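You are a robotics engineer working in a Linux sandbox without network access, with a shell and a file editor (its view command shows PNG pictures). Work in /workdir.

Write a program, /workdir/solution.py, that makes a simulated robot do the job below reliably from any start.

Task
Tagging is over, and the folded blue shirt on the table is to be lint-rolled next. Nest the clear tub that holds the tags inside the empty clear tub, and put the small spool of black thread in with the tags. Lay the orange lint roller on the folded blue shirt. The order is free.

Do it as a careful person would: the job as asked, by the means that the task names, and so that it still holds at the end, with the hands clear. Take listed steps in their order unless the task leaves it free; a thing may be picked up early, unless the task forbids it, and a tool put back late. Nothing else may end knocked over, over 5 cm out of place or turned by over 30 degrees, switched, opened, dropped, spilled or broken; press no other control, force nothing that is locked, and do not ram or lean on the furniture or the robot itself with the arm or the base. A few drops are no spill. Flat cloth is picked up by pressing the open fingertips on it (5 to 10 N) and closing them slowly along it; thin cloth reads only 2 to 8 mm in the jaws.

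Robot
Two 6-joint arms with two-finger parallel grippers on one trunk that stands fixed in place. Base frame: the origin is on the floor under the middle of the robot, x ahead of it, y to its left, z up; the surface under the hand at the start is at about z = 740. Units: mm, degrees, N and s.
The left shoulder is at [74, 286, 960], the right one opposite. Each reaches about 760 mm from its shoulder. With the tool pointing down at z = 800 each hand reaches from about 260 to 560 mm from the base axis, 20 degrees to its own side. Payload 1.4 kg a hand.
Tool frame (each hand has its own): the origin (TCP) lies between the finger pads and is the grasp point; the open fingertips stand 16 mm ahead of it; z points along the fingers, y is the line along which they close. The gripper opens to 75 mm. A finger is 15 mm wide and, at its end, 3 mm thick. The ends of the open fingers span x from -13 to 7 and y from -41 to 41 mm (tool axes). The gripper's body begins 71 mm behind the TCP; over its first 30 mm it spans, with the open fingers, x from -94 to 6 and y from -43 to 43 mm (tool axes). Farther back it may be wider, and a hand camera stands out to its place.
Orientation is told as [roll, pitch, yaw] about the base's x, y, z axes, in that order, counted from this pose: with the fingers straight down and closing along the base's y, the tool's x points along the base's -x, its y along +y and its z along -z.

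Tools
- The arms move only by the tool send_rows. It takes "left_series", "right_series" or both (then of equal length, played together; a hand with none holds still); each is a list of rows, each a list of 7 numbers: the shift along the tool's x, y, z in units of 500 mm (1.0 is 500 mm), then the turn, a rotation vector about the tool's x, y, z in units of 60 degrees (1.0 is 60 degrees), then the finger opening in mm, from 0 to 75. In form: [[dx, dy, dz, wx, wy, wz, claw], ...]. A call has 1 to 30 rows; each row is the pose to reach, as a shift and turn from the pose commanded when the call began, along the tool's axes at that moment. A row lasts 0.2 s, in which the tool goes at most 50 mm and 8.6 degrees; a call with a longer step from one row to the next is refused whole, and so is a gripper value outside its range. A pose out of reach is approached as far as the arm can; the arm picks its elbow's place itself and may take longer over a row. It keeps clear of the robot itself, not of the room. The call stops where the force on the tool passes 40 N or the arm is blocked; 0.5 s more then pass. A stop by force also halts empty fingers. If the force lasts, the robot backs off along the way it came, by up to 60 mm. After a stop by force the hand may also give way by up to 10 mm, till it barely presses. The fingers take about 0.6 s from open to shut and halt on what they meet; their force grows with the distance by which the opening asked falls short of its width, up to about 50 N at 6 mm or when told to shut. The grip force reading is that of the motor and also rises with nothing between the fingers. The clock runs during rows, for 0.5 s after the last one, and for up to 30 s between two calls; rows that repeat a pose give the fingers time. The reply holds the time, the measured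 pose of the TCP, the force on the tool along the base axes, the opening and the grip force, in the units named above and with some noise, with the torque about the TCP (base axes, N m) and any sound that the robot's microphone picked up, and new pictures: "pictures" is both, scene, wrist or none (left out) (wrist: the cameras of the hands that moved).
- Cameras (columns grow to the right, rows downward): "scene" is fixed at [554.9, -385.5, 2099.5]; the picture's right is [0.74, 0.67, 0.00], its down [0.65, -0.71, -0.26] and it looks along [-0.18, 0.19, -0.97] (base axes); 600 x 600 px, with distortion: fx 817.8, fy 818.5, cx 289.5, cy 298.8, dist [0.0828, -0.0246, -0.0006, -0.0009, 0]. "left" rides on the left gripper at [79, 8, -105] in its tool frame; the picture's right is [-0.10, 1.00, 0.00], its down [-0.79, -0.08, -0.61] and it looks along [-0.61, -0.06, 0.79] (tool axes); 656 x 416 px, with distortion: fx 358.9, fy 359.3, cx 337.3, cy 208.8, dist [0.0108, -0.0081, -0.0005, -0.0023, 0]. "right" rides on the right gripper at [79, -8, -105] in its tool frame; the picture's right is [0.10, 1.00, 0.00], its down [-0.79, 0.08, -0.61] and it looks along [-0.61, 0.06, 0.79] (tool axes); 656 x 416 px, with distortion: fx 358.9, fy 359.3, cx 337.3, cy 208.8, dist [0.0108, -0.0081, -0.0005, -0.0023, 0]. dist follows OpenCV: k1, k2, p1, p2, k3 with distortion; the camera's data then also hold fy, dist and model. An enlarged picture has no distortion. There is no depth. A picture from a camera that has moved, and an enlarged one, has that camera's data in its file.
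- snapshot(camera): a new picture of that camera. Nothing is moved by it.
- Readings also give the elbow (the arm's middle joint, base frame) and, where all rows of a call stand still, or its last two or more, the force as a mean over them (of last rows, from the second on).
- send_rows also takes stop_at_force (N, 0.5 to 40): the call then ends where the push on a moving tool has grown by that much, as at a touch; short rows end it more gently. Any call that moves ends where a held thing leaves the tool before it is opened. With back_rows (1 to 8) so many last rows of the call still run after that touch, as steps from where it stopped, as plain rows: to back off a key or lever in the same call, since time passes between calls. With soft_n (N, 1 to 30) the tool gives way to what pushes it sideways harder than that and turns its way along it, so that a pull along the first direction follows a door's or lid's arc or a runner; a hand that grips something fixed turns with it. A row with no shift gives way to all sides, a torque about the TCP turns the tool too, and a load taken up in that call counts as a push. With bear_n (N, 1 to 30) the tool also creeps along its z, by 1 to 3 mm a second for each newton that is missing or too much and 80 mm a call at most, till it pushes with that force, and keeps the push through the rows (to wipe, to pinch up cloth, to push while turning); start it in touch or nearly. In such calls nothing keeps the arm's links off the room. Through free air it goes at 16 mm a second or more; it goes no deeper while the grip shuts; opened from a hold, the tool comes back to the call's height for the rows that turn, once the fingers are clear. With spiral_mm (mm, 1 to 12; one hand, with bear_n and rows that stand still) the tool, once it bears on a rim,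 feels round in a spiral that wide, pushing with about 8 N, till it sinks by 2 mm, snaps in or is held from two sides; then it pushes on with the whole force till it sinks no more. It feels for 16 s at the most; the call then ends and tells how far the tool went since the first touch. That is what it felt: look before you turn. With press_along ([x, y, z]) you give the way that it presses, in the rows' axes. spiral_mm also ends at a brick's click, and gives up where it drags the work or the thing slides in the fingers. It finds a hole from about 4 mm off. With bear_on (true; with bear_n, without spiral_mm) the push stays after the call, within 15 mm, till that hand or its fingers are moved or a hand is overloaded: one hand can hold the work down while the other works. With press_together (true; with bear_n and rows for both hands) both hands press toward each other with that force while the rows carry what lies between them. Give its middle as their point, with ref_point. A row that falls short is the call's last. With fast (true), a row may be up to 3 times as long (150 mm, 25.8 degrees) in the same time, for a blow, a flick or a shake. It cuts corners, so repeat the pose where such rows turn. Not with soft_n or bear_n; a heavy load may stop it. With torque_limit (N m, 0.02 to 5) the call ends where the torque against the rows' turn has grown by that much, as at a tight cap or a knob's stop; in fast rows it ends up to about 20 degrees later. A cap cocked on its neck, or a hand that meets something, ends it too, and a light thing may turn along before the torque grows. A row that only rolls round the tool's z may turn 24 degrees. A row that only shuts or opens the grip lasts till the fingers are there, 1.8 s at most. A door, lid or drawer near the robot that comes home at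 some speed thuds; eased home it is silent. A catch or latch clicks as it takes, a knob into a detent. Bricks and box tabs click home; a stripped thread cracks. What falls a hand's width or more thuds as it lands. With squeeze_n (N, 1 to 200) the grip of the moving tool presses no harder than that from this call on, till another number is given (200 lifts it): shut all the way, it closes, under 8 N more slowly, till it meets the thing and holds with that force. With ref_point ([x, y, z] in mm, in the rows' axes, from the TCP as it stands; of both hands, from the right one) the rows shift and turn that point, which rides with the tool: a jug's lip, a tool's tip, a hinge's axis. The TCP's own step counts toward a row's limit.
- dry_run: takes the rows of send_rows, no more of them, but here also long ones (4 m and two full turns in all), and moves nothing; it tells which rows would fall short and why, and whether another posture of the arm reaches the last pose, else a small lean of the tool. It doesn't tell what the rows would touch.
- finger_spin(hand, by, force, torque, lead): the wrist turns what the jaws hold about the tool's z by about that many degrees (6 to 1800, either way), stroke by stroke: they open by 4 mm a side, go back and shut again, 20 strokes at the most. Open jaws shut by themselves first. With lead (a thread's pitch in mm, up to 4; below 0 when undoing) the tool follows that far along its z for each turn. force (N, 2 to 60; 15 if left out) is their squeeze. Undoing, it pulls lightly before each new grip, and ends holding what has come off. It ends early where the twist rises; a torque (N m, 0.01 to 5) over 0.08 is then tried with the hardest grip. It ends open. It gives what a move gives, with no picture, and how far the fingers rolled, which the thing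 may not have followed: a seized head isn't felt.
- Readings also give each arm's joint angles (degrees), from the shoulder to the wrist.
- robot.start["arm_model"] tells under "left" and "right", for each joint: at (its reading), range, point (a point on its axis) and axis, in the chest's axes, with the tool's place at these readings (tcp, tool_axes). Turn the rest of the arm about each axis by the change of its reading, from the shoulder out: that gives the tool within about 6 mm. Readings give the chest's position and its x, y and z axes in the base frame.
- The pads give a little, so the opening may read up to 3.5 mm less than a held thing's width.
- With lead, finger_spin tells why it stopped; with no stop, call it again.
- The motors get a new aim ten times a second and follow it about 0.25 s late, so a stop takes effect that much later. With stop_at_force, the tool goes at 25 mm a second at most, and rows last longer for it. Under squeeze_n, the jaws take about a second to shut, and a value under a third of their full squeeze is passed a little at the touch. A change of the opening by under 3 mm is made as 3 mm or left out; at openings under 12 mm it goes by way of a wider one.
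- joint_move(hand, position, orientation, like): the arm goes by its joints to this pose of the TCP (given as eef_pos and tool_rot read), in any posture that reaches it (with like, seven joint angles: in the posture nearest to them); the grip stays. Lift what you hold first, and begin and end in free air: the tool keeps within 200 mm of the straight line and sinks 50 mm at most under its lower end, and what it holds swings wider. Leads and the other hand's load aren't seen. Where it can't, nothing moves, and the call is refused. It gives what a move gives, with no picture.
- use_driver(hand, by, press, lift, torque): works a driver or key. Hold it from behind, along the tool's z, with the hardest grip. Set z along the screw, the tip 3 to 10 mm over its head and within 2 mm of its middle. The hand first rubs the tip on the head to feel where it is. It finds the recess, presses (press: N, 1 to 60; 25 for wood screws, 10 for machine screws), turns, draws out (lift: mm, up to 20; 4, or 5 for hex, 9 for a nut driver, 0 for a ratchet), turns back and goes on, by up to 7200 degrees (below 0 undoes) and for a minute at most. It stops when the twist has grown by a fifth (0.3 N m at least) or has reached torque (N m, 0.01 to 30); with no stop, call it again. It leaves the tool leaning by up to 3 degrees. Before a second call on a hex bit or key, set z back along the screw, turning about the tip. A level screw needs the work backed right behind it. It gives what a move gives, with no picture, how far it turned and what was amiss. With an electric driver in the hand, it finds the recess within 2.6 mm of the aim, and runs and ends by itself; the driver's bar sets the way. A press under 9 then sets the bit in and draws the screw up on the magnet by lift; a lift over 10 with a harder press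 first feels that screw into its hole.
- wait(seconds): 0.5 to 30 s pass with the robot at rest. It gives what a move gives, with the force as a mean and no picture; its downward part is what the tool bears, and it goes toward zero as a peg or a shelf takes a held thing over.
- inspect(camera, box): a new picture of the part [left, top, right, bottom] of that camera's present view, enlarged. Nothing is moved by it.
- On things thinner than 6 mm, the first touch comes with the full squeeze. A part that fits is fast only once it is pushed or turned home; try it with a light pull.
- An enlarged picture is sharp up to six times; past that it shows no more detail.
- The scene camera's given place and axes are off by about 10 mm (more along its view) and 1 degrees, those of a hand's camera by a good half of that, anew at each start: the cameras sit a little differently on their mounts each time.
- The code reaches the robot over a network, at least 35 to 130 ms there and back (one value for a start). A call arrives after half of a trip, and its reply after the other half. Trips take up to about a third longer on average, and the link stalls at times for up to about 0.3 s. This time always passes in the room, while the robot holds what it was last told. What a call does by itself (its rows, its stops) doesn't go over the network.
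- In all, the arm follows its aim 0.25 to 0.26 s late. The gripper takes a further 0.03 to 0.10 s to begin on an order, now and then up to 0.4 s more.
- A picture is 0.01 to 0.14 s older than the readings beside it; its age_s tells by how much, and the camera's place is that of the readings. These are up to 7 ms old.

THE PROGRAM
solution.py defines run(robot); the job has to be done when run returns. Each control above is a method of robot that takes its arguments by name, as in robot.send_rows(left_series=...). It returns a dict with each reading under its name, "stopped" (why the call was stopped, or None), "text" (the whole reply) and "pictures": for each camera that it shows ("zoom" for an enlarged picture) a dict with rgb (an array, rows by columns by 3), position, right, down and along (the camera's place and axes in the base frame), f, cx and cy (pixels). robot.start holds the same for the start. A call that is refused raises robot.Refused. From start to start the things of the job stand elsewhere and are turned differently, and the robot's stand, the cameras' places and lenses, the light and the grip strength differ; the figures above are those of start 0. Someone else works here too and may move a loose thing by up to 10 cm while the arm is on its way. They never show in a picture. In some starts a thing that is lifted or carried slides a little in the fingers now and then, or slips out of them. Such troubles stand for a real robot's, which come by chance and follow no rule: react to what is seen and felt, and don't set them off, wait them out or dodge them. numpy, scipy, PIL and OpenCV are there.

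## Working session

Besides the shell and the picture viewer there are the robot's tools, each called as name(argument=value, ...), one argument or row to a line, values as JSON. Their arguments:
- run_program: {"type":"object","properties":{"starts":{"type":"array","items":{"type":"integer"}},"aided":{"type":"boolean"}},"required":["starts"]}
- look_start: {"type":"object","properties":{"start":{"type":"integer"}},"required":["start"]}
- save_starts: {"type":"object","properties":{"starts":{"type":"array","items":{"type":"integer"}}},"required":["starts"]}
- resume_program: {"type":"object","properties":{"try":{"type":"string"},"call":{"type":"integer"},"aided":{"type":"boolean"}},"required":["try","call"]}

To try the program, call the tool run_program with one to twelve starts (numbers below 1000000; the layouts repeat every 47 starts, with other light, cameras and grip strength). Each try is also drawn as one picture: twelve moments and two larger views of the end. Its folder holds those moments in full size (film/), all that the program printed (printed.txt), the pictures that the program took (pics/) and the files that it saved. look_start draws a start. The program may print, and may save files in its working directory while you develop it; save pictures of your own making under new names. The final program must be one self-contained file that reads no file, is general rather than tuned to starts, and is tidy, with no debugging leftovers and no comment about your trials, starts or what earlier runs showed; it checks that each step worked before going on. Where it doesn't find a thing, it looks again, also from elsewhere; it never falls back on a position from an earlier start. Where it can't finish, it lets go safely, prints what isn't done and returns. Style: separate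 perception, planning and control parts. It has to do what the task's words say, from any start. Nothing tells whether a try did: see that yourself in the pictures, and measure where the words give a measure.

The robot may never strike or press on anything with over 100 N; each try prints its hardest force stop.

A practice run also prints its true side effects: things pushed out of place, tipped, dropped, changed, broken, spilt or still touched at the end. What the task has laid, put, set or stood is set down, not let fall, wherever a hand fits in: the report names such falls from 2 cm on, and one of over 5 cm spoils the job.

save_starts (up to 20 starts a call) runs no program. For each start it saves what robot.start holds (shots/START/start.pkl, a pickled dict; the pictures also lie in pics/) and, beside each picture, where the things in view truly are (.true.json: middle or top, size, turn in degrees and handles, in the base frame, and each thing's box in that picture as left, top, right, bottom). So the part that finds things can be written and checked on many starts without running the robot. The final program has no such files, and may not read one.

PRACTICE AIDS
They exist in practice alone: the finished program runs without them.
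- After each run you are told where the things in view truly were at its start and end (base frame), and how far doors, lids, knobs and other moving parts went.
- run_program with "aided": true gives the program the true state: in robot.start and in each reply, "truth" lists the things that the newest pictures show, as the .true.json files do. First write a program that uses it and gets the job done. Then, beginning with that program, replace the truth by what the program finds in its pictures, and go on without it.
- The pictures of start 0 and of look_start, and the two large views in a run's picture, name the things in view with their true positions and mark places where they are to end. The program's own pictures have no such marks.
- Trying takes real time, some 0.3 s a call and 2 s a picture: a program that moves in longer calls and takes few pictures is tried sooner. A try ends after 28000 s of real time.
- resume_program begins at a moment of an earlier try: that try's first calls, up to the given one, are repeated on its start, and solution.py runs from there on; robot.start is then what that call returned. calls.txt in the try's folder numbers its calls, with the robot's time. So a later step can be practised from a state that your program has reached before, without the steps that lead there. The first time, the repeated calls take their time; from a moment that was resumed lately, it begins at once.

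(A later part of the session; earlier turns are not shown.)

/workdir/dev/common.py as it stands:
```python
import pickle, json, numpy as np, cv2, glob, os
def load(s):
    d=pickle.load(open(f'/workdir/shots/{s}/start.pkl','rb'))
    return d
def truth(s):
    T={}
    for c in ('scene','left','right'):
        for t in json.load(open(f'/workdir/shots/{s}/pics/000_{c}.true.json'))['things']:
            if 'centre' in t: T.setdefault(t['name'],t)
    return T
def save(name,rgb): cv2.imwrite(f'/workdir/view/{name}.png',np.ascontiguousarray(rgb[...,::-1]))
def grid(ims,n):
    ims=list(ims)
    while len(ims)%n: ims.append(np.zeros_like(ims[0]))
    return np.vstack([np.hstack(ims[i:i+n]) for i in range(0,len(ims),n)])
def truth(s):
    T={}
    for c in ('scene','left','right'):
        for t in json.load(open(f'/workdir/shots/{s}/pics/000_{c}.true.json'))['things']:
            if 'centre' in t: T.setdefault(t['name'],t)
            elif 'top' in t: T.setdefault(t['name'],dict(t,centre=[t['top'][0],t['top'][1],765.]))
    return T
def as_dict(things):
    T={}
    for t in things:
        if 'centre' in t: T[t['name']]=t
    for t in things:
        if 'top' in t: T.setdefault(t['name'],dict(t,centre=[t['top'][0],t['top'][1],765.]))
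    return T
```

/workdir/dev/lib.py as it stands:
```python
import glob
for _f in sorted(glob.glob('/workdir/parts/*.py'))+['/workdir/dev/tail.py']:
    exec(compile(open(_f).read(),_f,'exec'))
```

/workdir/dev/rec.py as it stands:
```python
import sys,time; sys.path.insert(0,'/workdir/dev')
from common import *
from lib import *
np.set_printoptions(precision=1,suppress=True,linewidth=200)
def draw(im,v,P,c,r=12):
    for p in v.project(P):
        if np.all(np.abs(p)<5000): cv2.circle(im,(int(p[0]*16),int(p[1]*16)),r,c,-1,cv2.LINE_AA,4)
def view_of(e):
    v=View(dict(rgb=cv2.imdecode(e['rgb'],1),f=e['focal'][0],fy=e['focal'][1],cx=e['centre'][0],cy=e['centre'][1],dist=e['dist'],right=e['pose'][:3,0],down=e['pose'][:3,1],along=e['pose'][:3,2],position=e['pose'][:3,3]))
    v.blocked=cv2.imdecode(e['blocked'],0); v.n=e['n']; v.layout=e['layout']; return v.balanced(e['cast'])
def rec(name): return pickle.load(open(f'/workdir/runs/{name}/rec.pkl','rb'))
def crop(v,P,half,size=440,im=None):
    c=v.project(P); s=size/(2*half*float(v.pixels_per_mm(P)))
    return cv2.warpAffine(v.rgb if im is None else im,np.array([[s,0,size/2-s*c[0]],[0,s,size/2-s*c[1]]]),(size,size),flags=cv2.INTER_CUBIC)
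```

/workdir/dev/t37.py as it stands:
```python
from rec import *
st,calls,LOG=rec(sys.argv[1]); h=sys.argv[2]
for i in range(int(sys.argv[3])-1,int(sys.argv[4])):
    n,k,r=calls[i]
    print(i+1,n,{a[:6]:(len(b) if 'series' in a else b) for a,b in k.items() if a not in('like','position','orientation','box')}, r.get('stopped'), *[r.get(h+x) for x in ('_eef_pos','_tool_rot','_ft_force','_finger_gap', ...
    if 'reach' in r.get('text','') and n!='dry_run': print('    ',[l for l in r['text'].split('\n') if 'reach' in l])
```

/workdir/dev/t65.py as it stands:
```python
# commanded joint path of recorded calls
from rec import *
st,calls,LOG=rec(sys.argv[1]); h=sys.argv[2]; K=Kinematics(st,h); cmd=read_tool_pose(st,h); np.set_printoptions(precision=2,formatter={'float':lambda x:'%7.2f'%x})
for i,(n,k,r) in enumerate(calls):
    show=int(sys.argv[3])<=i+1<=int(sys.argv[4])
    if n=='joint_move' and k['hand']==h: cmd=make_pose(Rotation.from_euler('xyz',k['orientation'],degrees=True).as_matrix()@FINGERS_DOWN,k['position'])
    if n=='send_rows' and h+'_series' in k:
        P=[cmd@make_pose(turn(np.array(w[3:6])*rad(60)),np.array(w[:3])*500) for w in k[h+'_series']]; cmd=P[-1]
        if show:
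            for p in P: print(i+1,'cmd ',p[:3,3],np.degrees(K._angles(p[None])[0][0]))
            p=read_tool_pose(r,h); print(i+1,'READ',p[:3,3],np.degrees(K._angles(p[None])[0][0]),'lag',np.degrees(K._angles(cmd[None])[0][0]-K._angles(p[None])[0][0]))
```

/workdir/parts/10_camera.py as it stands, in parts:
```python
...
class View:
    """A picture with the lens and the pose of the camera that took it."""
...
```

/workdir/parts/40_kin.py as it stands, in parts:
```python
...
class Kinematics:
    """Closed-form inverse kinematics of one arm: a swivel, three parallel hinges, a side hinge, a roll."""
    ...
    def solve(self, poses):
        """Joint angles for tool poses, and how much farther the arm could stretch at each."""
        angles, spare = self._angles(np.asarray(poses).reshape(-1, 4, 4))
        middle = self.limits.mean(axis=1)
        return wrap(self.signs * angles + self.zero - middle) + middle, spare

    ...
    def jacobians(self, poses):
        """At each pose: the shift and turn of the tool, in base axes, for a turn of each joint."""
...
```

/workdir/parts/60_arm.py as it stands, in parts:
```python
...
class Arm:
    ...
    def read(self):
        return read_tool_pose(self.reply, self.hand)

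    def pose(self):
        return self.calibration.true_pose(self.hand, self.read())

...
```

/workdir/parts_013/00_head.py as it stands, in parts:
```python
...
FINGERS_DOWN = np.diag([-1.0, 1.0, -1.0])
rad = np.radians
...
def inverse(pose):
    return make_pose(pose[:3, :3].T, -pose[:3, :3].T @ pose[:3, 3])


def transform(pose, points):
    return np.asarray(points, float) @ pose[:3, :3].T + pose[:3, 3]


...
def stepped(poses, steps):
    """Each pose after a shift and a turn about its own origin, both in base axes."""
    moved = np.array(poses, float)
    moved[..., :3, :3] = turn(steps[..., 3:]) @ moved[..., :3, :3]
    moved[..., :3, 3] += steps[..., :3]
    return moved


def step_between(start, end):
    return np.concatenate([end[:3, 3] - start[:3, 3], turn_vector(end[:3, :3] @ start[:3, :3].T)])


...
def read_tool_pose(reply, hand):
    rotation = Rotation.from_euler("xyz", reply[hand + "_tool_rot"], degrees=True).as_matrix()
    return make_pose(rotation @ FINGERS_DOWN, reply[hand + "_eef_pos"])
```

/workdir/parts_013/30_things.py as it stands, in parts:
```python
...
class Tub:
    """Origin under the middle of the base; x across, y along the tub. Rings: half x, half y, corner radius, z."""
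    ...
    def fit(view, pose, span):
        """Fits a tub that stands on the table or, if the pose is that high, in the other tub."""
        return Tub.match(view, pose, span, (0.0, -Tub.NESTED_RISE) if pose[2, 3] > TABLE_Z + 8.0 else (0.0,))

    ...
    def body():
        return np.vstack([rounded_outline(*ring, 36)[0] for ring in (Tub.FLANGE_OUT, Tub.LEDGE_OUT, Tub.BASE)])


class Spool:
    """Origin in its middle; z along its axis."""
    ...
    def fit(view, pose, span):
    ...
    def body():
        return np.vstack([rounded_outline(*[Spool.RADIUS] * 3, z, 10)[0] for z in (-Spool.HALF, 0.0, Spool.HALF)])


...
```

```bash
cd /workdir/dev && python3 - <<'E'
from rec import *
st,calls,LOG=rec('015_start17')
for i in (45,58,80,83): print(calls[i][1])
print(calls[45][2]['text'][:900])
print([ (k,v) for k,v in calls[47][2].items() if k!='text'], calls[47][2]['text'][:400])
for i in range(95,99): print(i+1,calls[i][0],calls[i][2].get('time'),calls[i][2].get('left_joint angles'),calls[i][2].get('left_eef_pos'),calls[i][2].get('left_ft_force'), len(calls[i][1].get('left_series',[])))
K=Kinematics(st,'left'); print(np.degrees(K.limits))
E
python3 t65.py 015_start17 left 98 98
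```

```text
{'hand': 'left', 'position': [529.4349217989294, 117.71236303179319, 889.7753973625959], 'orientation': [-9.54846009684678, -28.10744399936879, -77.02315244171125], 'like': [15.879745577144904, 61.421107022050705, 0.0, 32.61329090864076, 80.76874559520607, 60.854750993838316, -62.192793977728236]}
{'hand': 'left', 'position': [527.0451145936263, 128.91431250293203, 890.9510034785392], 'orientation': [-10.275732743790947, -35.67624002877943, -75.64268345833497], 'like': [12.43056823285936, 53.16687185455509, 0.0, 49.515432285277065, 70.21789262983086, 53.65022476906994, -64.19990938744957]}
{'hand': 'left', 'position': [529.211890357464, 131.50416102218716, 891.627608772977], 'orientation': [-8.277565730127709, -28.480450057944207, -77.58350087213158], 'like': [14.434629422853462, 57.271376223614645, 0.0, 40.065843573216576, 77.09008989712603, 60.91561192687068, -63.81226915329881]}
{'hand': 'left', 'position': [492.2006571350325, -51.70615618609129, 908.3032545742676], 'orientation': [-23.22010983496909, -26.67362512702815, 13.237464991478628], 'like': [37.15878536478763, 41.70786345311548, 0.0, 69.23250187522129, 34.43823871969042, 93.81183994441781, 43.62680654347105]}
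time: 63.4
left_eef_pos: [541.5, 112.5, 897.1]
left_tool_rot: [-5.8, -29.6, -78.7]
left_ft_force: [-13.3, 1.3, -3.2]
left_ft_torque: [-0.12, -0.35, 0.04]
left_finger_gap: 75.0
left_grip_force: 0.1
left_joint angles: [16.1, 60.5, 0.0, 32.8, 77.7, 61.1, -61.8]
left_elbow: [300.0, 230.9, 1090.0]
right_eef_pos: [160.9, -572.4, 987.5]
right_tool_rot: [0.0, 0.0, -70.2]
right_ft_force: [1.7, -2.0, 1.1]
right_ft_torque: [-0.08, -0.03, -0.03]
right_finger_gap: 75.0
right_grip_force: 0.1
right_joint angles: [-69.7, 13.7, 0.0, 87.5, 78.8, 90.0, 0.5]
right_elbow: [87.9, -377.0, 1217.0]
chest position: [-0.1, 0.1, 960.0]
chest axes: [[1.0, -0.0002, 0.0], [0.0002, 1.0, 0.0], [0.0, 0.0, 1.0]]
[('stopped', None), ('taken', '')] taken
96 wait 123.4 [36.6, 52.7, 0.0, 66.2, 27.7, 93.8, 43.3] [514.1, -61.5, 834.6] [1.1, -0.6, -3.5] 0
97 snapshot None None None None 0
98 send_rows 128.1 [17.6, 55.8, 0.0, 47.9, 69.2, 60.0, -57.6] [517.6, 101.3, 871.2] [-3.8, 1.4, -0.6] 19
99 send_rows 129.0 [17.6, 55.9, 0.0, 47.8, 69.2, 59.9, -57.6] [517.8, 101.0, 870.5] [0.3, -0.6, -0.4] 1
[[-148.  173.]
 [ -88.  118.]
 [   2.  175.]
 [ -88.   88.]
 [   2.  178.]
 [-118.  118.]]
98 cmd  [ 518.82  -63.81  870.31] [ -36.47  -39.57   49.11   45.22    3.48  -43.03]
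98 cmd  [ 518.22  -63.23  889.00] [ -36.46  -40.56   46.61   48.71    3.47  -43.02]
98 cmd  [ 517.59  -62.65  907.68] [ -36.45  -41.23   43.57   52.43    3.47  -43.01]
98 cmd  [ 516.00  -45.54  899.79] [ -34.58  -43.46   49.09   49.26    0.10  -36.21]
98 cmd  [ 517.18  -30.96  899.16] [ -32.73  -44.97   51.89   47.80   -3.32  -29.48]
98 cmd  [ 518.46  -16.98  898.24] [ -30.92  -45.95   53.71   47.19   -6.72  -22.77]
98 cmd  [ 517.78   -2.49  896.19] [ -29.18  -46.48   54.68   48.00  -10.05  -16.07]
98 cmd  [ 519.05   10.17  894.94] [ -27.51  -46.61   54.93   48.90  -13.26   -9.35]
98 cmd  [ 521.37   21.65  881.61] [ -25.94  -44.56   53.75   50.47  -16.29   -2.58]
98 cmd  [ 522.38   33.11  880.30] [ -24.49  -44.03   52.77   52.69  -19.11    4.25]
98 cmd  [ 523.16   43.95  878.97] [ -23.15  -43.24   51.27   55.49  -21.67   11.15]
98 cmd  [ 523.68   54.19  877.55] [ -21.93  -42.19   49.32   58.80  -23.94   18.13]
98 cmd  [ 523.85   63.87  875.91] [ -20.84  -40.94   47.03   62.51  -25.89   25.18]
98 cmd  [ 523.64   73.01  874.22] [ -19.88  -39.52   44.43   66.59  -27.50   32.28]
98 cmd  [ 522.98   81.66  872.50] [ -19.04  -37.97   41.61   70.94  -28.76   39.42]
98 cmd  [ 521.84   89.86  870.77] [ -18.31  -36.34   38.67   75.46  -29.66   46.55]
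98 cmd  [ 520.17   97.66  869.06] [ -17.70  -34.70   35.72   80.04  -30.20   53.66]
98 cmd  [ 517.95  105.12  867.38] [ -17.19  -33.13   32.92   84.55  -30.38   60.69]
98 cmd  [ 517.95  105.12  867.38] [ -17.19  -33.13   32.92   84.55  -30.38   60.69]
98 READ [ 517.60  101.30  871.20] [ -17.62  -34.13   33.96   83.10  -30.00   57.56] lag [   0.43    1.00   -1.04    1.44   -0.38    3.13]
```

```bash
cd /workdir && cat > solution.py <<'E'
import numpy as np
def run(robot):
    robot.joint_move(hand='right', position=[160,-570,990], orientation=[0,0,-70])
    P=[([529.4,117.7,889.8],[-9.5,-28.1,-77.0],[15.9,61.4,0,32.6,80.8,60.9,-62.2]),
       ([492.2,-51.7,908.3],[-23.2,-26.7,13.2],[37.2,41.7,0,69.2,34.4,93.8,43.6])]
    for p,o,l in P:
        robot.joint_move(hand='left', position=[160,570,990], orientation=[0,0,70])
        r=robot.joint_move(hand='left', position=p, orientation=o, like=l)
        print(r['time'], r['left_joint angles'], r['left_ft_force'])
        for k in range(10):
            r=robot.wait(seconds=0.5)
            print('  ',r['time'], r['left_joint angles'], r['left_ft_force'])
        for k in range(2):
            r=robot.send_rows(left_series=[[0,0,0.01*(1-2*k),0,0,0,75]])
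            print(' rows',r['time'], r['left_joint angles'], r['left_ft_force'])
            for k in range(3):
                r=robot.wait(seconds=0.5)
                print('  ',r['time'], r['left_joint angles'], r['left_ft_force'])
E
```

```text
(no output)
```

run_program(
  starts=[17],
)

```text
start 17: the program ran to its end; ended at 46 s after 41 calls; force stops 1, the hardest at 40 N; side effects: none; picture: runs/016_start17/film.png
truly, at the start (base frame, mm): tag tub middle [545.0, -105.0, 765.0], turned 94.0 degrees; lower plastic tub top [465.0, 86.0, 742.0], turned -172.0 degrees; thread spool middle [326.0, -168.0, 761.0], turned -26.0 degrees; tag tub top [545.0, -105.0, 742.0], turned 94.0 degrees; lint roller middle [541.0, -318.0, 763.0], turned -91.0 degrees; folded blue shirt middle [453.0, -531.0, 742.0], its own corners [[560.0, -486.0, 741.0], [568.0, -539.0, 741.0], [534.0, -443.0, 742.0], [558.0, -588.0, 743.0]], 30% lying open; hank of tag string middle [491.0, -117.0, 753.0]; shirt button middle [400.0, -539.0, 744.0], turned -81.0 degrees; tag string middle [506.0, -77.0, 748.0]; strung brown hang tag middle [534.0, -106.0, 747.0], turned -1.0 degrees; lower plastic tub middle [465.0, 86.0, 765.0], turned -172.0 degrees; bare black tag card middle [527.0, -95.0, 746.0], turned 93.0 degrees; bare black tag card middle [526.0, -95.0, 743.0], turned 94.0 degrees; shirt button middle [497.0, -524.0, 746.0], turned -81.0 degrees; bare black tag card middle [556.0, -93.0, 743.0], turned 94.0 degrees; strung black hang tag middle [568.0, -104.0, 747.0], turned 179.0 degrees
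truly, at the end (base frame, mm): tag tub middle [545.0, -105.0, 765.0], turned 94.0 degrees; lower plastic tub top [465.0, 86.0, 742.0], turned -172.0 degrees; thread spool middle [326.0, -168.0, 761.0], turned -26.0 degrees; tag tub top [545.0, -105.0, 742.0], turned 94.0 degrees; lint roller middle [541.0, -318.0, 763.0], turned -91.0 degrees; folded blue shirt middle [453.0, -531.0, 742.0], its own corners [[560.0, -486.0, 741.0], [568.0, -539.0, 741.0], [534.0, -443.0, 742.0], [558.0, -588.0, 743.0]], 30% lying open; tag string middle [506.0, -77.0, 748.0]; bare black tag card middle [527.0, -95.0, 746.0], turned 93.0 degrees; hank of tag string middle [491.0, -117.0, 753.0]; bare black tag card middle [526.0, -95.0, 743.0], turned 94.0 degrees; strung brown hang tag middle [534.0, -106.0, 747.0], turned -1.0 degrees; bare black tag card middle [556.0, -93.0, 743.0], turned 94.0 degrees; strung black hang tag middle [568.0, -104.0, 747.0], turned 179.0 degrees; lower plastic tub middle [465.0, 86.0, 765.0], turned -172.0 degrees; length of tag string middle [605.0, -96.0, 744.0]; tag string middle [591.0, -131.0, 746.0]
.0, -61.9] [-18.0, 2.6, -6.4]
   6.8 [16.0, 60.2, 0.0, 33.9, 67.4, 61.0, -61.9] [-19.6, 2.6, -7.9]
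   7.9 [16.0, 60.2, 0.0, 33.7, 67.4, 61.0, -61.9] [-18.8, 2.6, -7.1]
   8.9 [16.0, 60.2, 0.0, 33.7, 67.3, 61.0, -61.9] [-17.6, 2.4, -7.6]
   10.0 [16.0, 60.2, 0.0, 34.6, 67.3, 61.0, -61.9] [-27.9, 4.4, -11.1]
   11.0 [16.0, 60.2, 0.0, 34.6, 67.3, 61.0, -61.9] [-27.1, 3.8, -10.3]
   12.1 [16.0, 60.2, 0.0, 34.6, 67.3, 61.0, -61.9] [-27.2, 5.3, -10.7]
   13.1 [16.0, 60.2, 0.0, 34.6, 67.3, 61.0, -61.9] [-28.9, 4.6, -10.6]
   14.2 [16.0, 60.3, 0.0, 34.6, 67.3, 61.0, -61.9] [-27.3, 3.5, -11.1]
   15.2 [16.0, 60.3, 0.0, 34.6, 67.3, 61.0, -61.9] [-28.2, 4.6, -11.1]
 rows 16.1 [16.2, 60.9, 0.0, 34.0, 67.6, 61.0, -61.9] [-10.4, 0.8, -6.1]
   17.2 [16.1, 61.1, 0.0, 33.7, 67.8, 61.0, -61.9] [-10.0, 0.7, -5.5]
   18.2 [16.1, 61.1, 0.0, 33.7, 67.8, 61.0, -61.9] [-9.8, 1.0, -5.5]
   19.4 [16.1, 61.1, 0.0, 33.7, 67.8, 61.0, -61.9] [-8.7, 1.4, -4.7]
 rows 20.4 [16.0, 62.0, 0.0, 34.5, 65.3, 61.0, -61.8] [13.9, -4.3, -0.3]
   21.4 [16.0, 62.2, 0.0, 34.6, 66.0, 61.0, -61.8] [13.0, -3.4, 0.6]
   22.5 [16.0, 62.2, 0.0, 34.6, 66.0, 61.0, -61.8] [11.5, -2.9, 1.0]
   23.6 [16.0, 62.2, 0.0, 34.6, 66.0, 61.0, -61.8] [12.2, -2.5, 0.5]
27.3 [37.4, 41.0, 0.0, 68.7, 34.4, 94.3, 44.1] [2.7, -2.3, 2.6]
   28.3 [37.4, 41.0, 0.0, 68.8, 34.3, 94.2, 43.8] [2.2, -2.1, 2.7]
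   29.4 [37.4, 41.0, 0.0, 68.8, 34.3, 94.2, 43.8] [1.3, -2.4, 2.3]
   30.4 [37.4, 41.0, 0.0, 68.8, 34.3, 94.2, 43.8] [1.0, -0.7, 2.3]
   31.5 [37.4, 41.0, 0.0, 68.8, 34.3, 94.2, 43.8] [1.2, -1.2, 2.1]
   32.5 [37.4, 41.0, 0.0, 68.8, 34.3, 94.2, 43.8] [0.6, -1.7, 2.1]
   33.6 [37.4, 41.0, 0.0, 68.9, 34.3, 94.2, 43.8] [1.4, -1.7, 2.5]
   34.6 [37.4, 41.0, 0.0, 68.9, 34.3, 94.2, 43.8] [1.0, -0.6, 2.0]
   35.7 [37.4, 41.0, 0.0, 68.9, 34.3, 94.2, 43.8] [1.0, -1.3, 2.2]
   36.7 [37.4, 41.0, 0.0, 68.9, 34.3, 94.2, 43.8] [0.7, -1.8, 1.7]
   37.8 [37.4, 41.0, 0.0, 68.9, 34.3, 94.2, 43.8] [0.5, -1.3, 1.7]
 rows 38.5 [37.4, 41.4, 0.0, 69.0, 34.0, 94.2, 43.8] [-2.4, 1.4, 0.6]
   39.6 [37.4, 41.5, 0.0, 69.1, 34.0, 94.2, 43.8] [-1.8, 1.4, 0.9]
   40.6 [37.4, 41.5, 0.0, 69.1, 34.0, 94.2, 43.8] [-1.6, 1.3, 1.2]
   41.7 [37.3, 41.5, 0.0, 69.1, 34.0, 94.2, 43.8] [-2.5, 0.9, 1.4]
 rows 42.5 [37.4, 41.5, 0.0, 69.0, 34.1, 94.2, 43.8] [1.9, -1.4, 0.5]
   43.5 [37.4, 41.5, 0.0, 69.0, 34.1, 94.2, 43.8] [1.3, -2.1, 1.5]
   44.6 [37.4, 41.5, 0.0, 69.0, 34.1, 94.2, 43.8] [1.4, -1.7, 0.8]
   45.6 [37.4, 41.5, 0.0, 69.0, 34.1, 94.2, 43.8] [1.6, -0.9, 1.0]
```

```bash
cd /workdir && head -8 runs/016_start17/printed.txt; head -20 runs/016_start17/calls.txt | cut -c1-200; ls runs/016_start17/film; python3 - <<'E'
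import cv2,glob,numpy as np
f=sorted(glob.glob('runs/016_start17/film/*'))
ims=[cv2.imread(f[i]) for i in (1,2,4,7)]
print(ims[0].shape)
cv2.imwrite('view/a.png',np.vstack([np.hstack(ims[:2]),np.hstack(ims[2:])]))
E
```

```text
4.7 [16.0, 60.3, 0.0, 33.3, 77.8, 61.0, -61.9] [-11.7, 2.7, -4.3]
   5.8 [16.0, 59.6, 0.0, 33.8, 71.8, 61.0, -61.9] [-18.0, 2.6, -6.4]
   6.8 [16.0, 60.2, 0.0, 33.9, 67.4, 61.0, -61.9] [-19.6, 2.6, -7.9]
   7.9 [16.0, 60.2, 0.0, 33.7, 67.4, 61.0, -61.9] [-18.8, 2.6, -7.1]
   8.9 [16.0, 60.2, 0.0, 33.7, 67.3, 61.0, -61.9] [-17.6, 2.4, -7.6]
   10.0 [16.0, 60.2, 0.0, 34.6, 67.3, 61.0, -61.9] [-27.9, 4.4, -11.1]
   11.0 [16.0, 60.2, 0.0, 34.6, 67.3, 61.0, -61.9] [-27.1, 3.8, -10.3]
   12.1 [16.0, 60.2, 0.0, 34.6, 67.3, 61.0, -61.9] [-27.2, 5.3, -10.7]
1 1.6 s joint_move
2 3.0 s joint_move
3 4.7 s joint_move
4 5.8 s wait
5 6.8 s wait
6 7.9 s wait
7 8.9 s wait
8 10.0 s wait
9 11.0 s wait
10 12.1 s wait
11 13.1 s wait
12 14.2 s wait
13 15.2 s wait
14 16.1 s send_rows
15 17.2 s wait
16 18.2 s wait
17 19.4 s wait
18 20.4 s send_rows
19 21.4 s wait
20 22.5 s wait
00_0s.png
01_6s.png
02_11s.png
03_11s.png
04_16s.png
05_21s.png
06_27s.png
07_33s.png
08_38s.png
09_38s.png
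10_44s.png
11_46s.png
(400, 640, 3)
```

View /workdir/view/a.png

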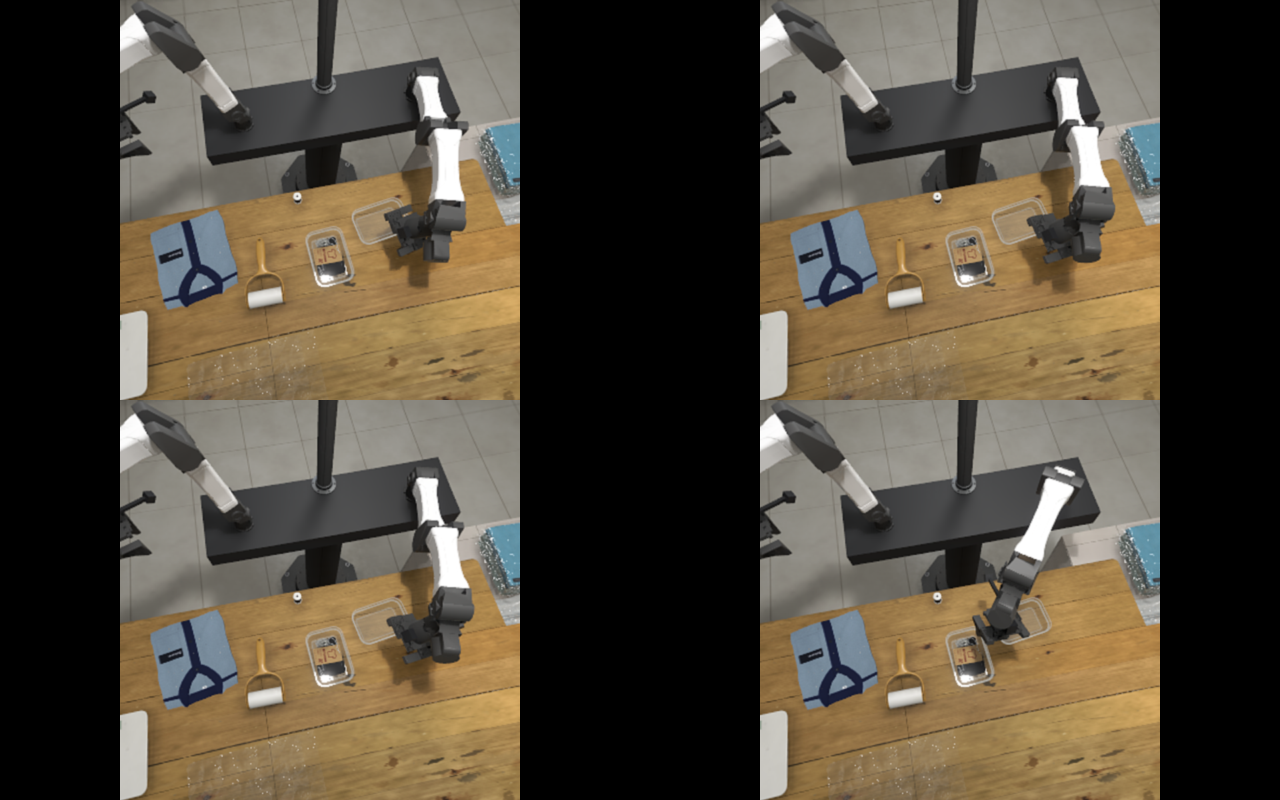

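```bash
cd /workdir/dev && python3 - <<'E'
from rec import *
st,calls,LOG=rec('015_start17')
K=Kinematics(st,'left'); M=inverse(View(st['pictures']['left']).read_pose)@read_tool_pose(st,'left')
lay=[e['layout'] for e in LOG if e['kind']=='layout' and e['n']==58][0]
for e in LOG:
    if e['kind']=='look' and e['n'] in (48,61,64,68,83,86,90):
        v=view_of(e); read=e['read_pose']@M
        J=K.jacobians(read[None])[0]
        print(e['n'],'joints',np.degrees(K.solve(read)[0][0]),'rot err in joints', np.degrees(np.linalg.solve(J,step_between(read,e['seen']@M))))
        if e['n']==61:
            v.pose=e['seen']; f=Tub.fit(v,lay['empty tub'],12); print('   ',f.share,f.in_view,f.pose[:3,3]-lay['empty tub'][:3,3])
E
python3 t37.py 014_start6 left 65 72 | cut -c1-250;python3 t65.py 014_start6 left 66 66 | tail -4; python3 t37.py 014_start6 left 100 104 | cut -c1-250; python3 t65.py 014_start6 left 101 101 | tail -3; python3 t37.py 014_start19 right 69 73 | cut -c1-250;  python3 t65.py 014_start19 right 70 70 | tail -3
```

```text
48 joints [ 16.   60.4  32.6  71.5  61.1 -62. ] rot err in joints [  0.1  17.9 -32.9  21.5   2.1  -1. ]
61 joints [ 12.6  51.9  50.7  69.8  54.  -63.7] rot err in joints [ 0.8  8.4 -7.3 11.6  3.  -0.4]
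    0.7121616821512231 0.5625 [1. 5. 0.]
64 joints [ 38.6  38.1  78.4  24.3 100.5  43.4] rot err in joints [-1.4  5.6 -6.6  9.1  1.4 -2.7]
68 joints [ 38.8  40.5  84.5  14.5 100.1  44. ] rot err in joints [-1.4  5.8 -7.4  9.8  2.  -2.4]
83 joints [ 14.5  55.   42.4  72.3  61.  -63.4] rot err in joints [  0.1  13.4 -23.   17.3   2.   -1.1]
86 joints [37.1 42.6 68.5 34.7 93.7 43.4] rot err in joints [-1.2  6.  -8.8  9.6  1.8 -2.6]
90 joints [37.3 43.8 75.8 26.1 93.8 43.9] rot err in joints [-1.4  5.6 -7.4  9.8  1.6 -2.7]
65 dry_run {'left_s': 2} None
66 send_rows {'left_s': 8} None [584.1, 146.9, 892.1] [18.3, -5.4, -73.0] [-13.8, 5.6, -2.5] 5.3 [22.1, 59.7, 0.0, 37.1, 65.6, 97.4, -51.2]
67 wait {'second': 0.5} None [580.2, 148.7, 884.6] [17.1, -4.4, -72.9] [-12.5, 5.6, -3.0] 5.3 [22.1, 60.4, 0.0, 37.1, 66.4, 97.4, -51.2]
68 snapshot {'camera': 'left'} None
69 send_rows {'left_s': 9} None [462.2, 65.2, 872.6] [18.0, -5.9, -73.1] [6.5, -5.5, 0.9] 5.3 [37.4, 39.9, 0.0, 76.9, 47.9, 101.2, -36.3]
70 wait {'second': 0.5} None [460.6, 67.1, 869.8] [17.8, -5.5, -73.0] [5.1, -4.5, 0.4] 5.3 [37.3, 39.9, 0.0, 77.5, 47.7, 101.2, -36.3]
71 snapshot {'camera': 'left'} None
72 send_rows {'left_s': 2} None [459.6, 69.1, 856.1] [18.6, -5.3, -73.4] [4.4, -3.1, -0.1] 5.3 [37.5, 39.9, 0.0, 81.0, 43.8, 102.0, -36.6]
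66 cmd  [ 561.10  135.04  881.98] [ -24.26  -34.87   33.91   75.32    7.73   49.42]
66 cmd  [ 581.71  150.54  882.37] [ -21.87  -29.32   23.41   79.89    7.34   51.81]
66 cmd  [ 581.71  150.54  882.37] [ -21.87  -29.32   23.41   79.89    7.34   51.81]
66 READ [ 584.10  146.90  892.10] [ -22.11  -30.28   23.27   79.40    7.40   51.17] lag [   0.25    0.96    0.14    0.49   -0.05    0.64]
100 dry_run {'left_s': 2} None
101 send_rows {'left_s': 9} None [593.7, 180.0, 893.9] [18.4, -2.4, -72.7] [-6.5, 3.1, -0.7] 5.3 [19.1, 62.3, 0.0, 32.1, 69.3, 99.0, -54.5]
102 wait {'second': 0.5} None [587.7, 183.2, 880.0] [16.4, -0.9, -72.6] [-11.3, 3.9, -1.8] 5.3 [19.0, 63.5, 0.0, 32.5, 70.2, 99.0, -54.6]
103 snapshot {'camera': 'left'} None
104 inspect {'camera': 'scene'} None
101 cmd  [ 590.22  183.60  881.10] [ -18.88  -25.79   17.13   84.59    8.94   54.99]
101 cmd  [ 590.22  183.60  881.10] [ -18.88  -25.79   17.13   84.59    8.94   54.99]
101 READ [ 593.70  180.00  893.90] [ -19.10  -27.71   18.23   83.16    8.94   54.50] lag [   0.22    1.93   -1.11    1.43    0.01    0.49]
69 dry_run {'right_': 2} None
70 send_rows {'right_': 8} None [460.1, 18.5, 872.1] [-11.9, -4.3, 80.6] [-4.8, -5.2, -1.9] 5.2 [43.7, 60.1, 0.0, 39.4, 69.9, 97.0, -37.1]
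71 wait {'second': 0.5} None [458.2, 16.5, 865.9] [-11.4, -3.6, 80.8] [-3.1, -4.8, -1.7] 5.2 [43.7, 60.2, 0.0, 40.6, 69.4, 96.9, -37.3]
72 snapshot {'camera': 'right'} None
73 send_rows {'right_': 9} None [338.1, 78.9, 856.7] [-11.7, -3.5, 81.1] [4.2, 5.9, -0.1] 5.2 [59.1, 51.4, 0.0, 59.1, 61.8, 99.6, -22.3]
70 cmd  [ 460.81   17.71  870.43] [  43.66  -29.87   26.04   83.30   -7.02  -37.50]
70 cmd  [ 460.81   17.71  870.43] [  43.66  -29.87   26.04   83.30   -7.02  -37.50]
70 READ [ 460.10   18.50  872.10] [  43.73  -29.85   25.59   83.67   -6.95  -37.07] lag [  -0.07   -0.02    0.44   -0.37   -0.07   -0.44]
```

```bash
cd /workdir && cat parts/00_head.py parts/40_kin.py > solution.py && cat >> solution.py <<'E'
def fk(K, q, guess):
    pose = guess
    for _ in range(60):
        d = rad(np.delete(np.array(q, float), 2)) - K.solve(pose)[0][0]
        pose = stepped(pose, K.jacobians(pose[None])[0] @ np.clip(d, -.1, .1))
    return pose
def run(robot):
    K = Kinematics(robot.start, 'left'); g = read_tool_pose(robot.start, 'left')
    robot.joint_move(hand='right', position=[160,-570,990], orientation=[0,0,-70])
    base=[15.9,61.4,0,32.6,80.8,60.9,-62.2]
    V=[{}, {6:0}, {6:62}, {5:90}, {5:75}, {4:65}, {4:50}, {1:45,3:60,4:80.8}, {1:45,3:60,4:65}, {1:53.2,3:49.5,4:70.2,5:53.6}]
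    for v in V:
        q=[v.get(i,x) for i,x in enumerate(base)]; p=fk(K,q,g)
        o=Rotation.from_matrix(p[:3,:3]@FINGERS_DOWN).as_euler('xyz',degrees=True)
        robot.joint_move(hand='left', position=[160,570,990], orientation=[0,0,70])
        try: r=robot.joint_move(hand='left', position=p[:3,3].tolist(), orientation=o.tolist(), like=q)
        except robot.Refused as e: print(q,'refused',e); continue
        print(q, p[:3,3].round())
        for k in range(4):
            print('    ', (np.array(r['left_joint angles'])-q).round(1).tolist(), r['left_ft_force'], [l for l in r['text'].split('\n') if not l.startswith(('left','right','chest','time'))])
            if k<3: r=robot.wait(seconds=0.5)
E
```

```text
(no output)
```

run_program(
  starts=[17],
)

```text
start 17: the program ran to its end; ended at 67 s after 51 calls; force stops 1, the hardest at 40 N; side effects: none; picture: runs/017_start17/film.png
truly, at the start (base frame, mm): tag tub middle [545.0, -105.0, 765.0], turned 94.0 degrees; lower plastic tub top [465.0, 86.0, 742.0], turned -172.0 degrees; thread spool middle [326.0, -168.0, 761.0], turned -26.0 degrees; tag tub top [545.0, -105.0, 742.0], turned 94.0 degrees; lint roller middle [541.0, -318.0, 763.0], turned -91.0 degrees; folded blue shirt middle [453.0, -531.0, 742.0], its own corners [[560.0, -486.0, 741.0], [568.0, -539.0, 741.0], [534.0, -443.0, 742.0], [558.0, -588.0, 743.0]], 30% lying open; hank of tag string middle [491.0, -117.0, 753.0]; shirt button middle [400.0, -539.0, 744.0], turned -81.0 degrees; tag string middle [506.0, -77.0, 748.0]; strung brown hang tag middle [534.0, -106.0, 747.0], turned -1.0 degrees; lower plastic tub middle [465.0, 86.0, 765.0], turned -172.0 degrees; bare black tag card middle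 [527.0, -95.0, 746.0], turned 93.0 degrees; bare black tag card middle [526.0, -95.0, 743.0], turned 94.0 degrees; shirt button middle [497.0, -524.0, 746.0], turned -81.0 degrees; bare black tag card middle [556.0, -93.0, 743.0], turned 94.0 degrees; strung black hang tag middle [568.0, -104.0, 747.0], turned 179.0 degrees
truly, at the end (base frame, mm): tag tub middle [545.0, -105.0, 765.0], turned 94.0 degrees; lower plastic tub top [465.0, 86.0, 742.0], turned -172.0 degrees; thread spool middle [326.0, -168.0, 761.0], turned -26.0 degrees; tag tub top [545.0, -105.0, 742.0], turned 94.0 degrees; lint roller middle [541.0, -318.0, 763.0], turned -91.0 degrees; folded blue shirt middle [453.0, -531.0, 742.0], its own corners [[560.0, -486.0, 741.0], [568.0, -539.0, 741.0], [534.0, -443.0, 742.0], [558.0, -588.0, 743.0]], 30% lying open; lower plastic tub middle [465.0, 86.0, 765.0], turned -172.0 degrees; tag string middle [506.0, -77.0, 748.0]; bare black tag card middle [527.0, -95.0, 746.0], turned 93.0 degrees; bare black tag card middle [526.0, -95.0, 743.0], turned 94.0 degrees; bare black tag card middle [556.0, -93.0, 743.0], turned 94.0 degrees; strung brown hang tag middle [534.0, -106.0, 747.0], turned -1.0 degrees; strung black hang tag middle [568.0, -104.0, 747.0], turned 179.0 degrees; hank of tag string middle [491.0, -117.0, 753.0]; length of tag string middle [605.0, -96.0, 744.0]; tag string middle [591.0, -131.0, 746.0]
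at 40 N', 'stopped (left hand): the force on the tool passed its limit at 40 N (the readings are from after the stop); the commanded pose is now the measured one']
[15.9, 61.4, 0, 32.6, 65, 60.9, -62.2] [592. 100. 899.]
     [0.3, -2.3, 0.0, 1.8, -2.4, 0.2, 0.4] [-2.1, 0.7, 0.1] ['stops so far: 1, the hardest at 40 N']
     [0.1, -2.5, 0.0, 2.7, -2.2, 0.2, 0.4] [-15.3, 3.6, -2.2] ['stops so far: 1, the hardest at 40 N']
     [0.1, -1.9, 0.0, 2.6, -1.5, 0.2, 0.4] [-13.0, 2.8, -1.7] ['stops so far: 1, the hardest at 40 N']
     [0.1, -1.9, 0.0, 2.1, -1.5, 0.2, 0.4] [-10.8, 2.6, -2.9] ['stops so far: 1, the hardest at 40 N']
[15.9, 61.4, 0, 32.6, 50, 60.9, -62.2] [647.  84. 924.]
     [0.4, -2.5, 0.0, 2.6, -2.2, 0.3, 0.5] [-11.2, 3.4, -2.8] ['stops so far: 1, the hardest at 40 N']
     [0.2, -2.6, 0.0, 2.5, -2.2, 0.3, 0.5] [-14.8, 4.1, -3.0] ['stops so far: 1, the hardest at 40 N']
     [0.1, -1.5, 0.0, 1.5, -1.5, 0.3, 0.5] [-13.2, 2.4, -2.7] ['stops so far: 1, the hardest at 40 N']
     [0.1, -1.5, 0.0, 1.6, -1.4, 0.3, 0.5] [-10.0, 1.2, -2.1] ['stops so far: 1, the hardest at 40 N']
[15.9, 45, 0, 60, 80.8, 60.9, -62.2] [446. 142. 906.]
     [0.1, -0.6, 0.0, -1.1, -3.2, 0.2, 0.4] [-3.7, -1.0, -1.4] ['stops so far: 1, the hardest at 40 N']
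     [0.1, -0.6, 0.0, -0.5, -3.2, 0.2, 0.4] [-3.2, -0.8, -0.1] ['stops so far: 1, the hardest at 40 N']
     [0.1, -0.6, 0.0, -0.5, -3.2, 0.2, 0.4] [-1.8, -1.2, 0.2] ['stops so far: 1, the hardest at 40 N']
     [0.1, -0.6, 0.0, -0.5, -3.2, 0.2, 0.4] [-1.1, -0.7, -0.1] ['stops so far: 1, the hardest at 40 N']
[15.9, 45, 0, 60, 65, 60.9, -62.2] [509. 124. 903.]
     [0.2, -1.2, 0.0, 0.8, -1.0, 0.4, 0.3] [-11.2, 2.4, -2.4] ['stops so far: 1, the hardest at 40 N']
     [0.2, -1.1, 0.0, 1.0, -0.2, 0.4, 0.3] [-11.2, 1.7, -1.0] ['stops so far: 1, the hardest at 40 N']
     [0.2, -1.1, 0.0, 0.5, -0.2, 0.4, 0.3] [-10.8, 1.9, -2.2] ['stops so far: 1, the hardest at 40 N']
     [0.2, -1.1, 0.0, 0.5, -0.2, 0.4, 0.3] [-9.0, 2.1, -2.0] ['stops so far: 1, the hardest at 40 N']
[15.9, 53.2, 0, 49.5, 70.2, 53.6, -62.2] [514. 101. 891.]
     [0.2, -1.8, 0.0, 1.8, -1.9, 0.2, 0.8] [-13.3, 1.9, -2.3] ['stops so far: 1, the hardest at 40 N']
     [0.2, -1.1, 0.0, 0.9, -0.1, 0.2, 0.1] [-12.5, 1.2, -2.6] ['stops so far: 1, the hardest at 40 N']
     [0.2, -1.1, 0.0, 0.5, -0.1, 0.2, 0.1] [-11.4, 1.8, -1.9] ['stops so far: 1, the hardest at 40 N']
     [0.2, -1.0, 0.0, 0.5, -0.1, 0.2, 0.1] [-11.3, 1.8, -1.1] ['stops so far: 1, the hardest at 40 N']
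```

```bash
cd /workdir && head -30 runs/017_start17/printed.txt | sed "s/'stops so far[^']*'//" | cut -c1-150; cd dev; python3 - <<'E'
from rec import *
st,calls,LOG=rec('015_start17')
print(st['arm_model']['left']['range'], st['arm_model']['left']['at'])
print(calls[97][2]['text'][-700:])
E
```

```text
[15.9, 61.4, 0, 32.6, 80.8, 60.9, -62.2] [529. 118. 890.]
     [0.2, -2.1, 0.0, 1.4, -3.1, 0.1, 0.7] [0.0, -1.1, 0.9] []
     [0.2, -1.7, 0.0, 0.9, -9.1, 0.1, 0.2] [-17.3, 2.6, -5.1] []
     [0.2, -1.2, 0.0, 1.5, -13.3, 0.1, 0.2] [-19.2, 3.1, -8.0] []
     [0.2, -1.2, 0.0, 1.3, -13.3, 0.1, 0.2] [-17.7, 1.7, -7.1] []
[15.9, 61.4, 0, 32.6, 80.8, 60.9, 0] [496.  92. 907.]
     [0.2, -2.2, 0.0, 1.9, -4.5, 0.2, 1.1] [-3.9, 0.0, -1.7] []
     [0.2, -2.1, 0.0, 1.9, -10.5, 0.2, 0.4] [-18.6, 2.5, -5.7] []
     [0.2, -1.6, 0.0, 1.8, -13.0, 0.2, 0.4] [-18.2, 2.3, -6.3] []
     [0.2, -1.6, 0.0, 1.4, -13.0, 0.2, 0.4] [-18.0, 1.1, -6.2] []
[15.9, 61.4, 0, 32.6, 80.8, 60.9, 62] [507.  53. 928.]
     [0.2, -1.3, 0.0, 0.2, -4.5, 0.5, 0.0] [-14.1, 2.7, -2.8] []
     [0.2, -2.0, 0.0, 1.3, -10.5, 0.4, 0.0] [-17.6, 2.7, -5.7] []
     [0.2, -1.1, 0.0, 1.7, -13.5, 0.4, 0.0] [-22.9, 4.6, -8.6] []
     [0.2, -1.1, 0.0, 2.0, -13.5, 0.4, 0.0] [-27.3, 4.2, -11.4] []
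[15.9, 61.4, 0, 32.6, 80.8, 90, -62.2] [553. 200. 888.]
     [0.2, -1.7, 0.0, 1.4, -5.2, -0.4, 0.7] [-13.3, 3.9, -3.7] []
     [0.1, -1.9, 0.0, 1.5, -11.2, -0.3, 0.3] [-18.0, 5.0, -7.5] []
     [0.1, -1.4, 0.0, 1.6, -13.3, -0.3, 0.3] [-16.7, 4.1, -8.6] []
     [0.1, -1.1, 0.0, 0.9, -12.9, -0.3, 0.3] [-9.0, 1.7, -5.3] []
[15.9, 61.4, 0, 32.6, 80.8, 75, -62.2] [541. 157. 884.]
     [0.2, -2.6, 0.0, 2.4, -4.5, 0.1, 0.6] [-10.9, 2.0, -3.1] []
     [0.2, -1.5, 0.0, 0.4, -10.5, 0.0, 0.2] [-17.2, 3.2, -6.8] []
     [0.2, -0.9, 0.0, 1.4, -13.9, 0.0, 0.2] [-24.5, 4.9, -9.8] []
     [0.3, 1.1, 0.0, 1.9, -15.3, 0.1, 0.4] [12.6, -3.0, 0.5] [, 'stopped (left hand): the force on the tool passed its limit at 40 N (the readings are
[15.9, 61.4, 0, 32.6, 65, 60.9, -62.2] [592. 100. 899.]
     [0.3, -2.3, 0.0, 1.8, -2.4, 0.2, 0.4] [-2.1, 0.7, 0.1] []
     [0.1, -2.5, 0.0, 2.7, -2.2, 0.2, 0.4] [-15.3, 3.6, -2.2] []
     [0.1, -1.9, 0.0, 2.6, -1.5, 0.2, 0.4] [-13.0, 2.8, -1.7] []
     [0.1, -1.9, 0.0, 2.1, -1.5, 0.2, 0.4] [-10.8, 2.6, -2.9] []
[[-148.0, 173.0], [-88.0, 118.0], [0.0, 0.0], [2.0, 175.0], [-88.0, 88.0], [2.0, 178.0], [-118.0, 118.0]] [-14.43, 6.83, 0.0, 100.31, 73.64, 90.56, -14.89]
0.0, 0.0]
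left_finger_gap: 0.0
left_grip_force: 43.7
left_joint angles: [17.6, 55.8, 0.0, 47.9, 69.2, 60.0, -57.6]
left_elbow: [286.9, 228.1, 1107.9]
right_eef_pos: [160.3, -571.5, 988.2]
right_tool_rot: [0.1, 0.0, -70.2]
right_ft_force: [0.0, -0.2, -0.5]
right_ft_torque: [-0.05, 0.03, 0.0]
right_finger_gap: 75.0
right_grip_force: 0.0
right_joint angles: [-69.8, 13.5, 0.0, 87.6, 78.9, 89.9, 0.4]
right_elbow: [88.3, -376.0, 1217.0]
left joints allow a turn about the tool's z of: [60.0, -180.0]
chest position: [-0.1, 0.1, 960.0]
chest axes: [[1.0, 0.0, 0.0], [0.0, 1.0, 0.0], [0.0, 0.0, 1.0]]
stopped in row 18 (left hand): the held thing left the tool; the commanded pose is now the measured one
```

```bash
cd /workdir/dev && python3 - <<'E'
from rec import *
st,calls,LOG=rec('015_start17')
lay=[e['layout'] for e in LOG if e['kind']=='layout' and e['n']==58][0]
ims=[]
for n in (61,83):
  e=[e for e in LOG if e['kind']=='look' and e['n']==n][0]
  v=view_of(e); im=v.rgb.copy()
  for pose,c in ((e['pose'],(255,0,0)),(e['seen'],(0,255,0))):
    v.pose=pose
    for k in ('empty tub','tag tub'): draw(im,v,transform(lay[k],Tub.EDGES.points),c,14)
    draw(im,v,transform(lay['spool'],Spool.body()),c,14)
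  ims.append(cv2.resize(im,None,fx=1.2,fy=1.2))
  print(step_between(e['read_pose'],e['pose']), step_between(e['read_pose'],e['seen']))
save('a',grid(ims,2))
E
cat ../runs/015_start17/calls.txt | sed -n 58,64p; ls ../runs/015_start17/pics | grep -E '^0?6[0-4]'; python3 -c "
import json,glob
for f in sorted(glob.glob('/workdir/runs/015_start17/pics/*left*.json'))[:6]: print(f[-16:],json.load(open(f)))" | cut -c1-330
```

```text
[ 6.3 -0.7 -5.4  0.1  0.1 -0. ] [-16.7   3.  -28.8   0.1   0.2  -0. ]
[ 8.4  1.8 -5.   0.1  0.1 -0. ] [ 8.4  1.8 -5.   0.1  0.1 -0. ]
58 68.9 s inspect
59 79.0 s joint_move
60 80.1 s wait
61 80.1 s snapshot
62 83.7 s joint_move
63 84.8 s wait
64 84.8 s snapshot
060_zoom.json
060_zoom.png
061_zoom.json
061_zoom.png
062_zoom.json
062_zoom.png
063_zoom.json
063_zoom.png
064_zoom.json
064_zoom.png
cs/000_left.json {'position': [228.4, 384.6, 1073.1], 'right': [0.1062, 0.9943, 0.0051], 'down': [0.7959, -0.0881, 0.599], 'along': [0.596, -0.0595, -0.8008], 'f': 358.9, 'cx': 337.3, 'cy': 208.8, 'fy': 359.3, 'dist': [0.0108, -0.0081, -0.0005, -0.0023, 0], 'model': 'radial', 'age_s': 0.05}
cs/055_left.json {'position': [556.3, 228.8, 947.3], 'right': [0.9956, 0.0625, 0.0693], 'down': [-0.0435, -0.3457, 0.9373], 'along': [0.0826, -0.9363, -0.3415], 'f': 358.9, 'cx': 337.3, 'cy': 208.8, 'fy': 359.3, 'dist': [0.0108, -0.0081, -0.0005, -0.0023, 0], 'model': 'radial', 'age_s': 0.043}
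cs/070_left.json {'position': [518.8, 254.6, 932.2], 'right': [0.9941, 0.0716, -0.0815], 'down': [0.0979, -0.2669, 0.9588], 'along': [0.0469, -0.9611, -0.2723], 'f': 358.9, 'cx': 337.3, 'cy': 208.8, 'fy': 359.3, 'dist': [0.0108, -0.0081, -0.0005, -0.0023, 0], 'model': 'radial', 'age_s': 0.028}
cs/074_left.json {'position': [370.4, -32.6, 936.4], 'right': [0.0407, 0.9605, -0.2755], 'down': [0.2645, 0.2554, 0.93], 'along': [0.9635, -0.1106, -0.2437], 'f': 358.9, 'cx': 337.3, 'cy': 208.8, 'fy': 359.3, 'dist': [0.0108, -0.0081, -0.0005, -0.0023, 0], 'model': 'radial', 'age_s': 0.036}
cs/078_left.json {'position': [369.8, -35.9, 895.0], 'right': [0.0435, 0.9533, -0.2987], 'down': [0.254, 0.2786, 0.9262], 'along': [0.9662, -0.1161, -0.2301], 'f': 358.9, 'cx': 337.3, 'cy': 208.8, 'fy': 359.3, 'dist': [0.0108, -0.0081, -0.0005, -0.0023, 0], 'model': 'radial', 'age_s': 0.044}
cs/095_left.json {'position': [534.2, 249.0, 950.5], 'right': [0.9977, 0.067, -0.0033], 'down': [0.0277, -0.3681, 0.9293], 'along': [0.061, -0.9274, -0.3692], 'f': 358.9, 'cx': 337.3, 'cy': 208.8, 'fy': 359.3, 'dist': [0.0108, -0.0081, -0.0005, -0.0023, 0], 'model': 'radial', 'age_s': 0.028}
```

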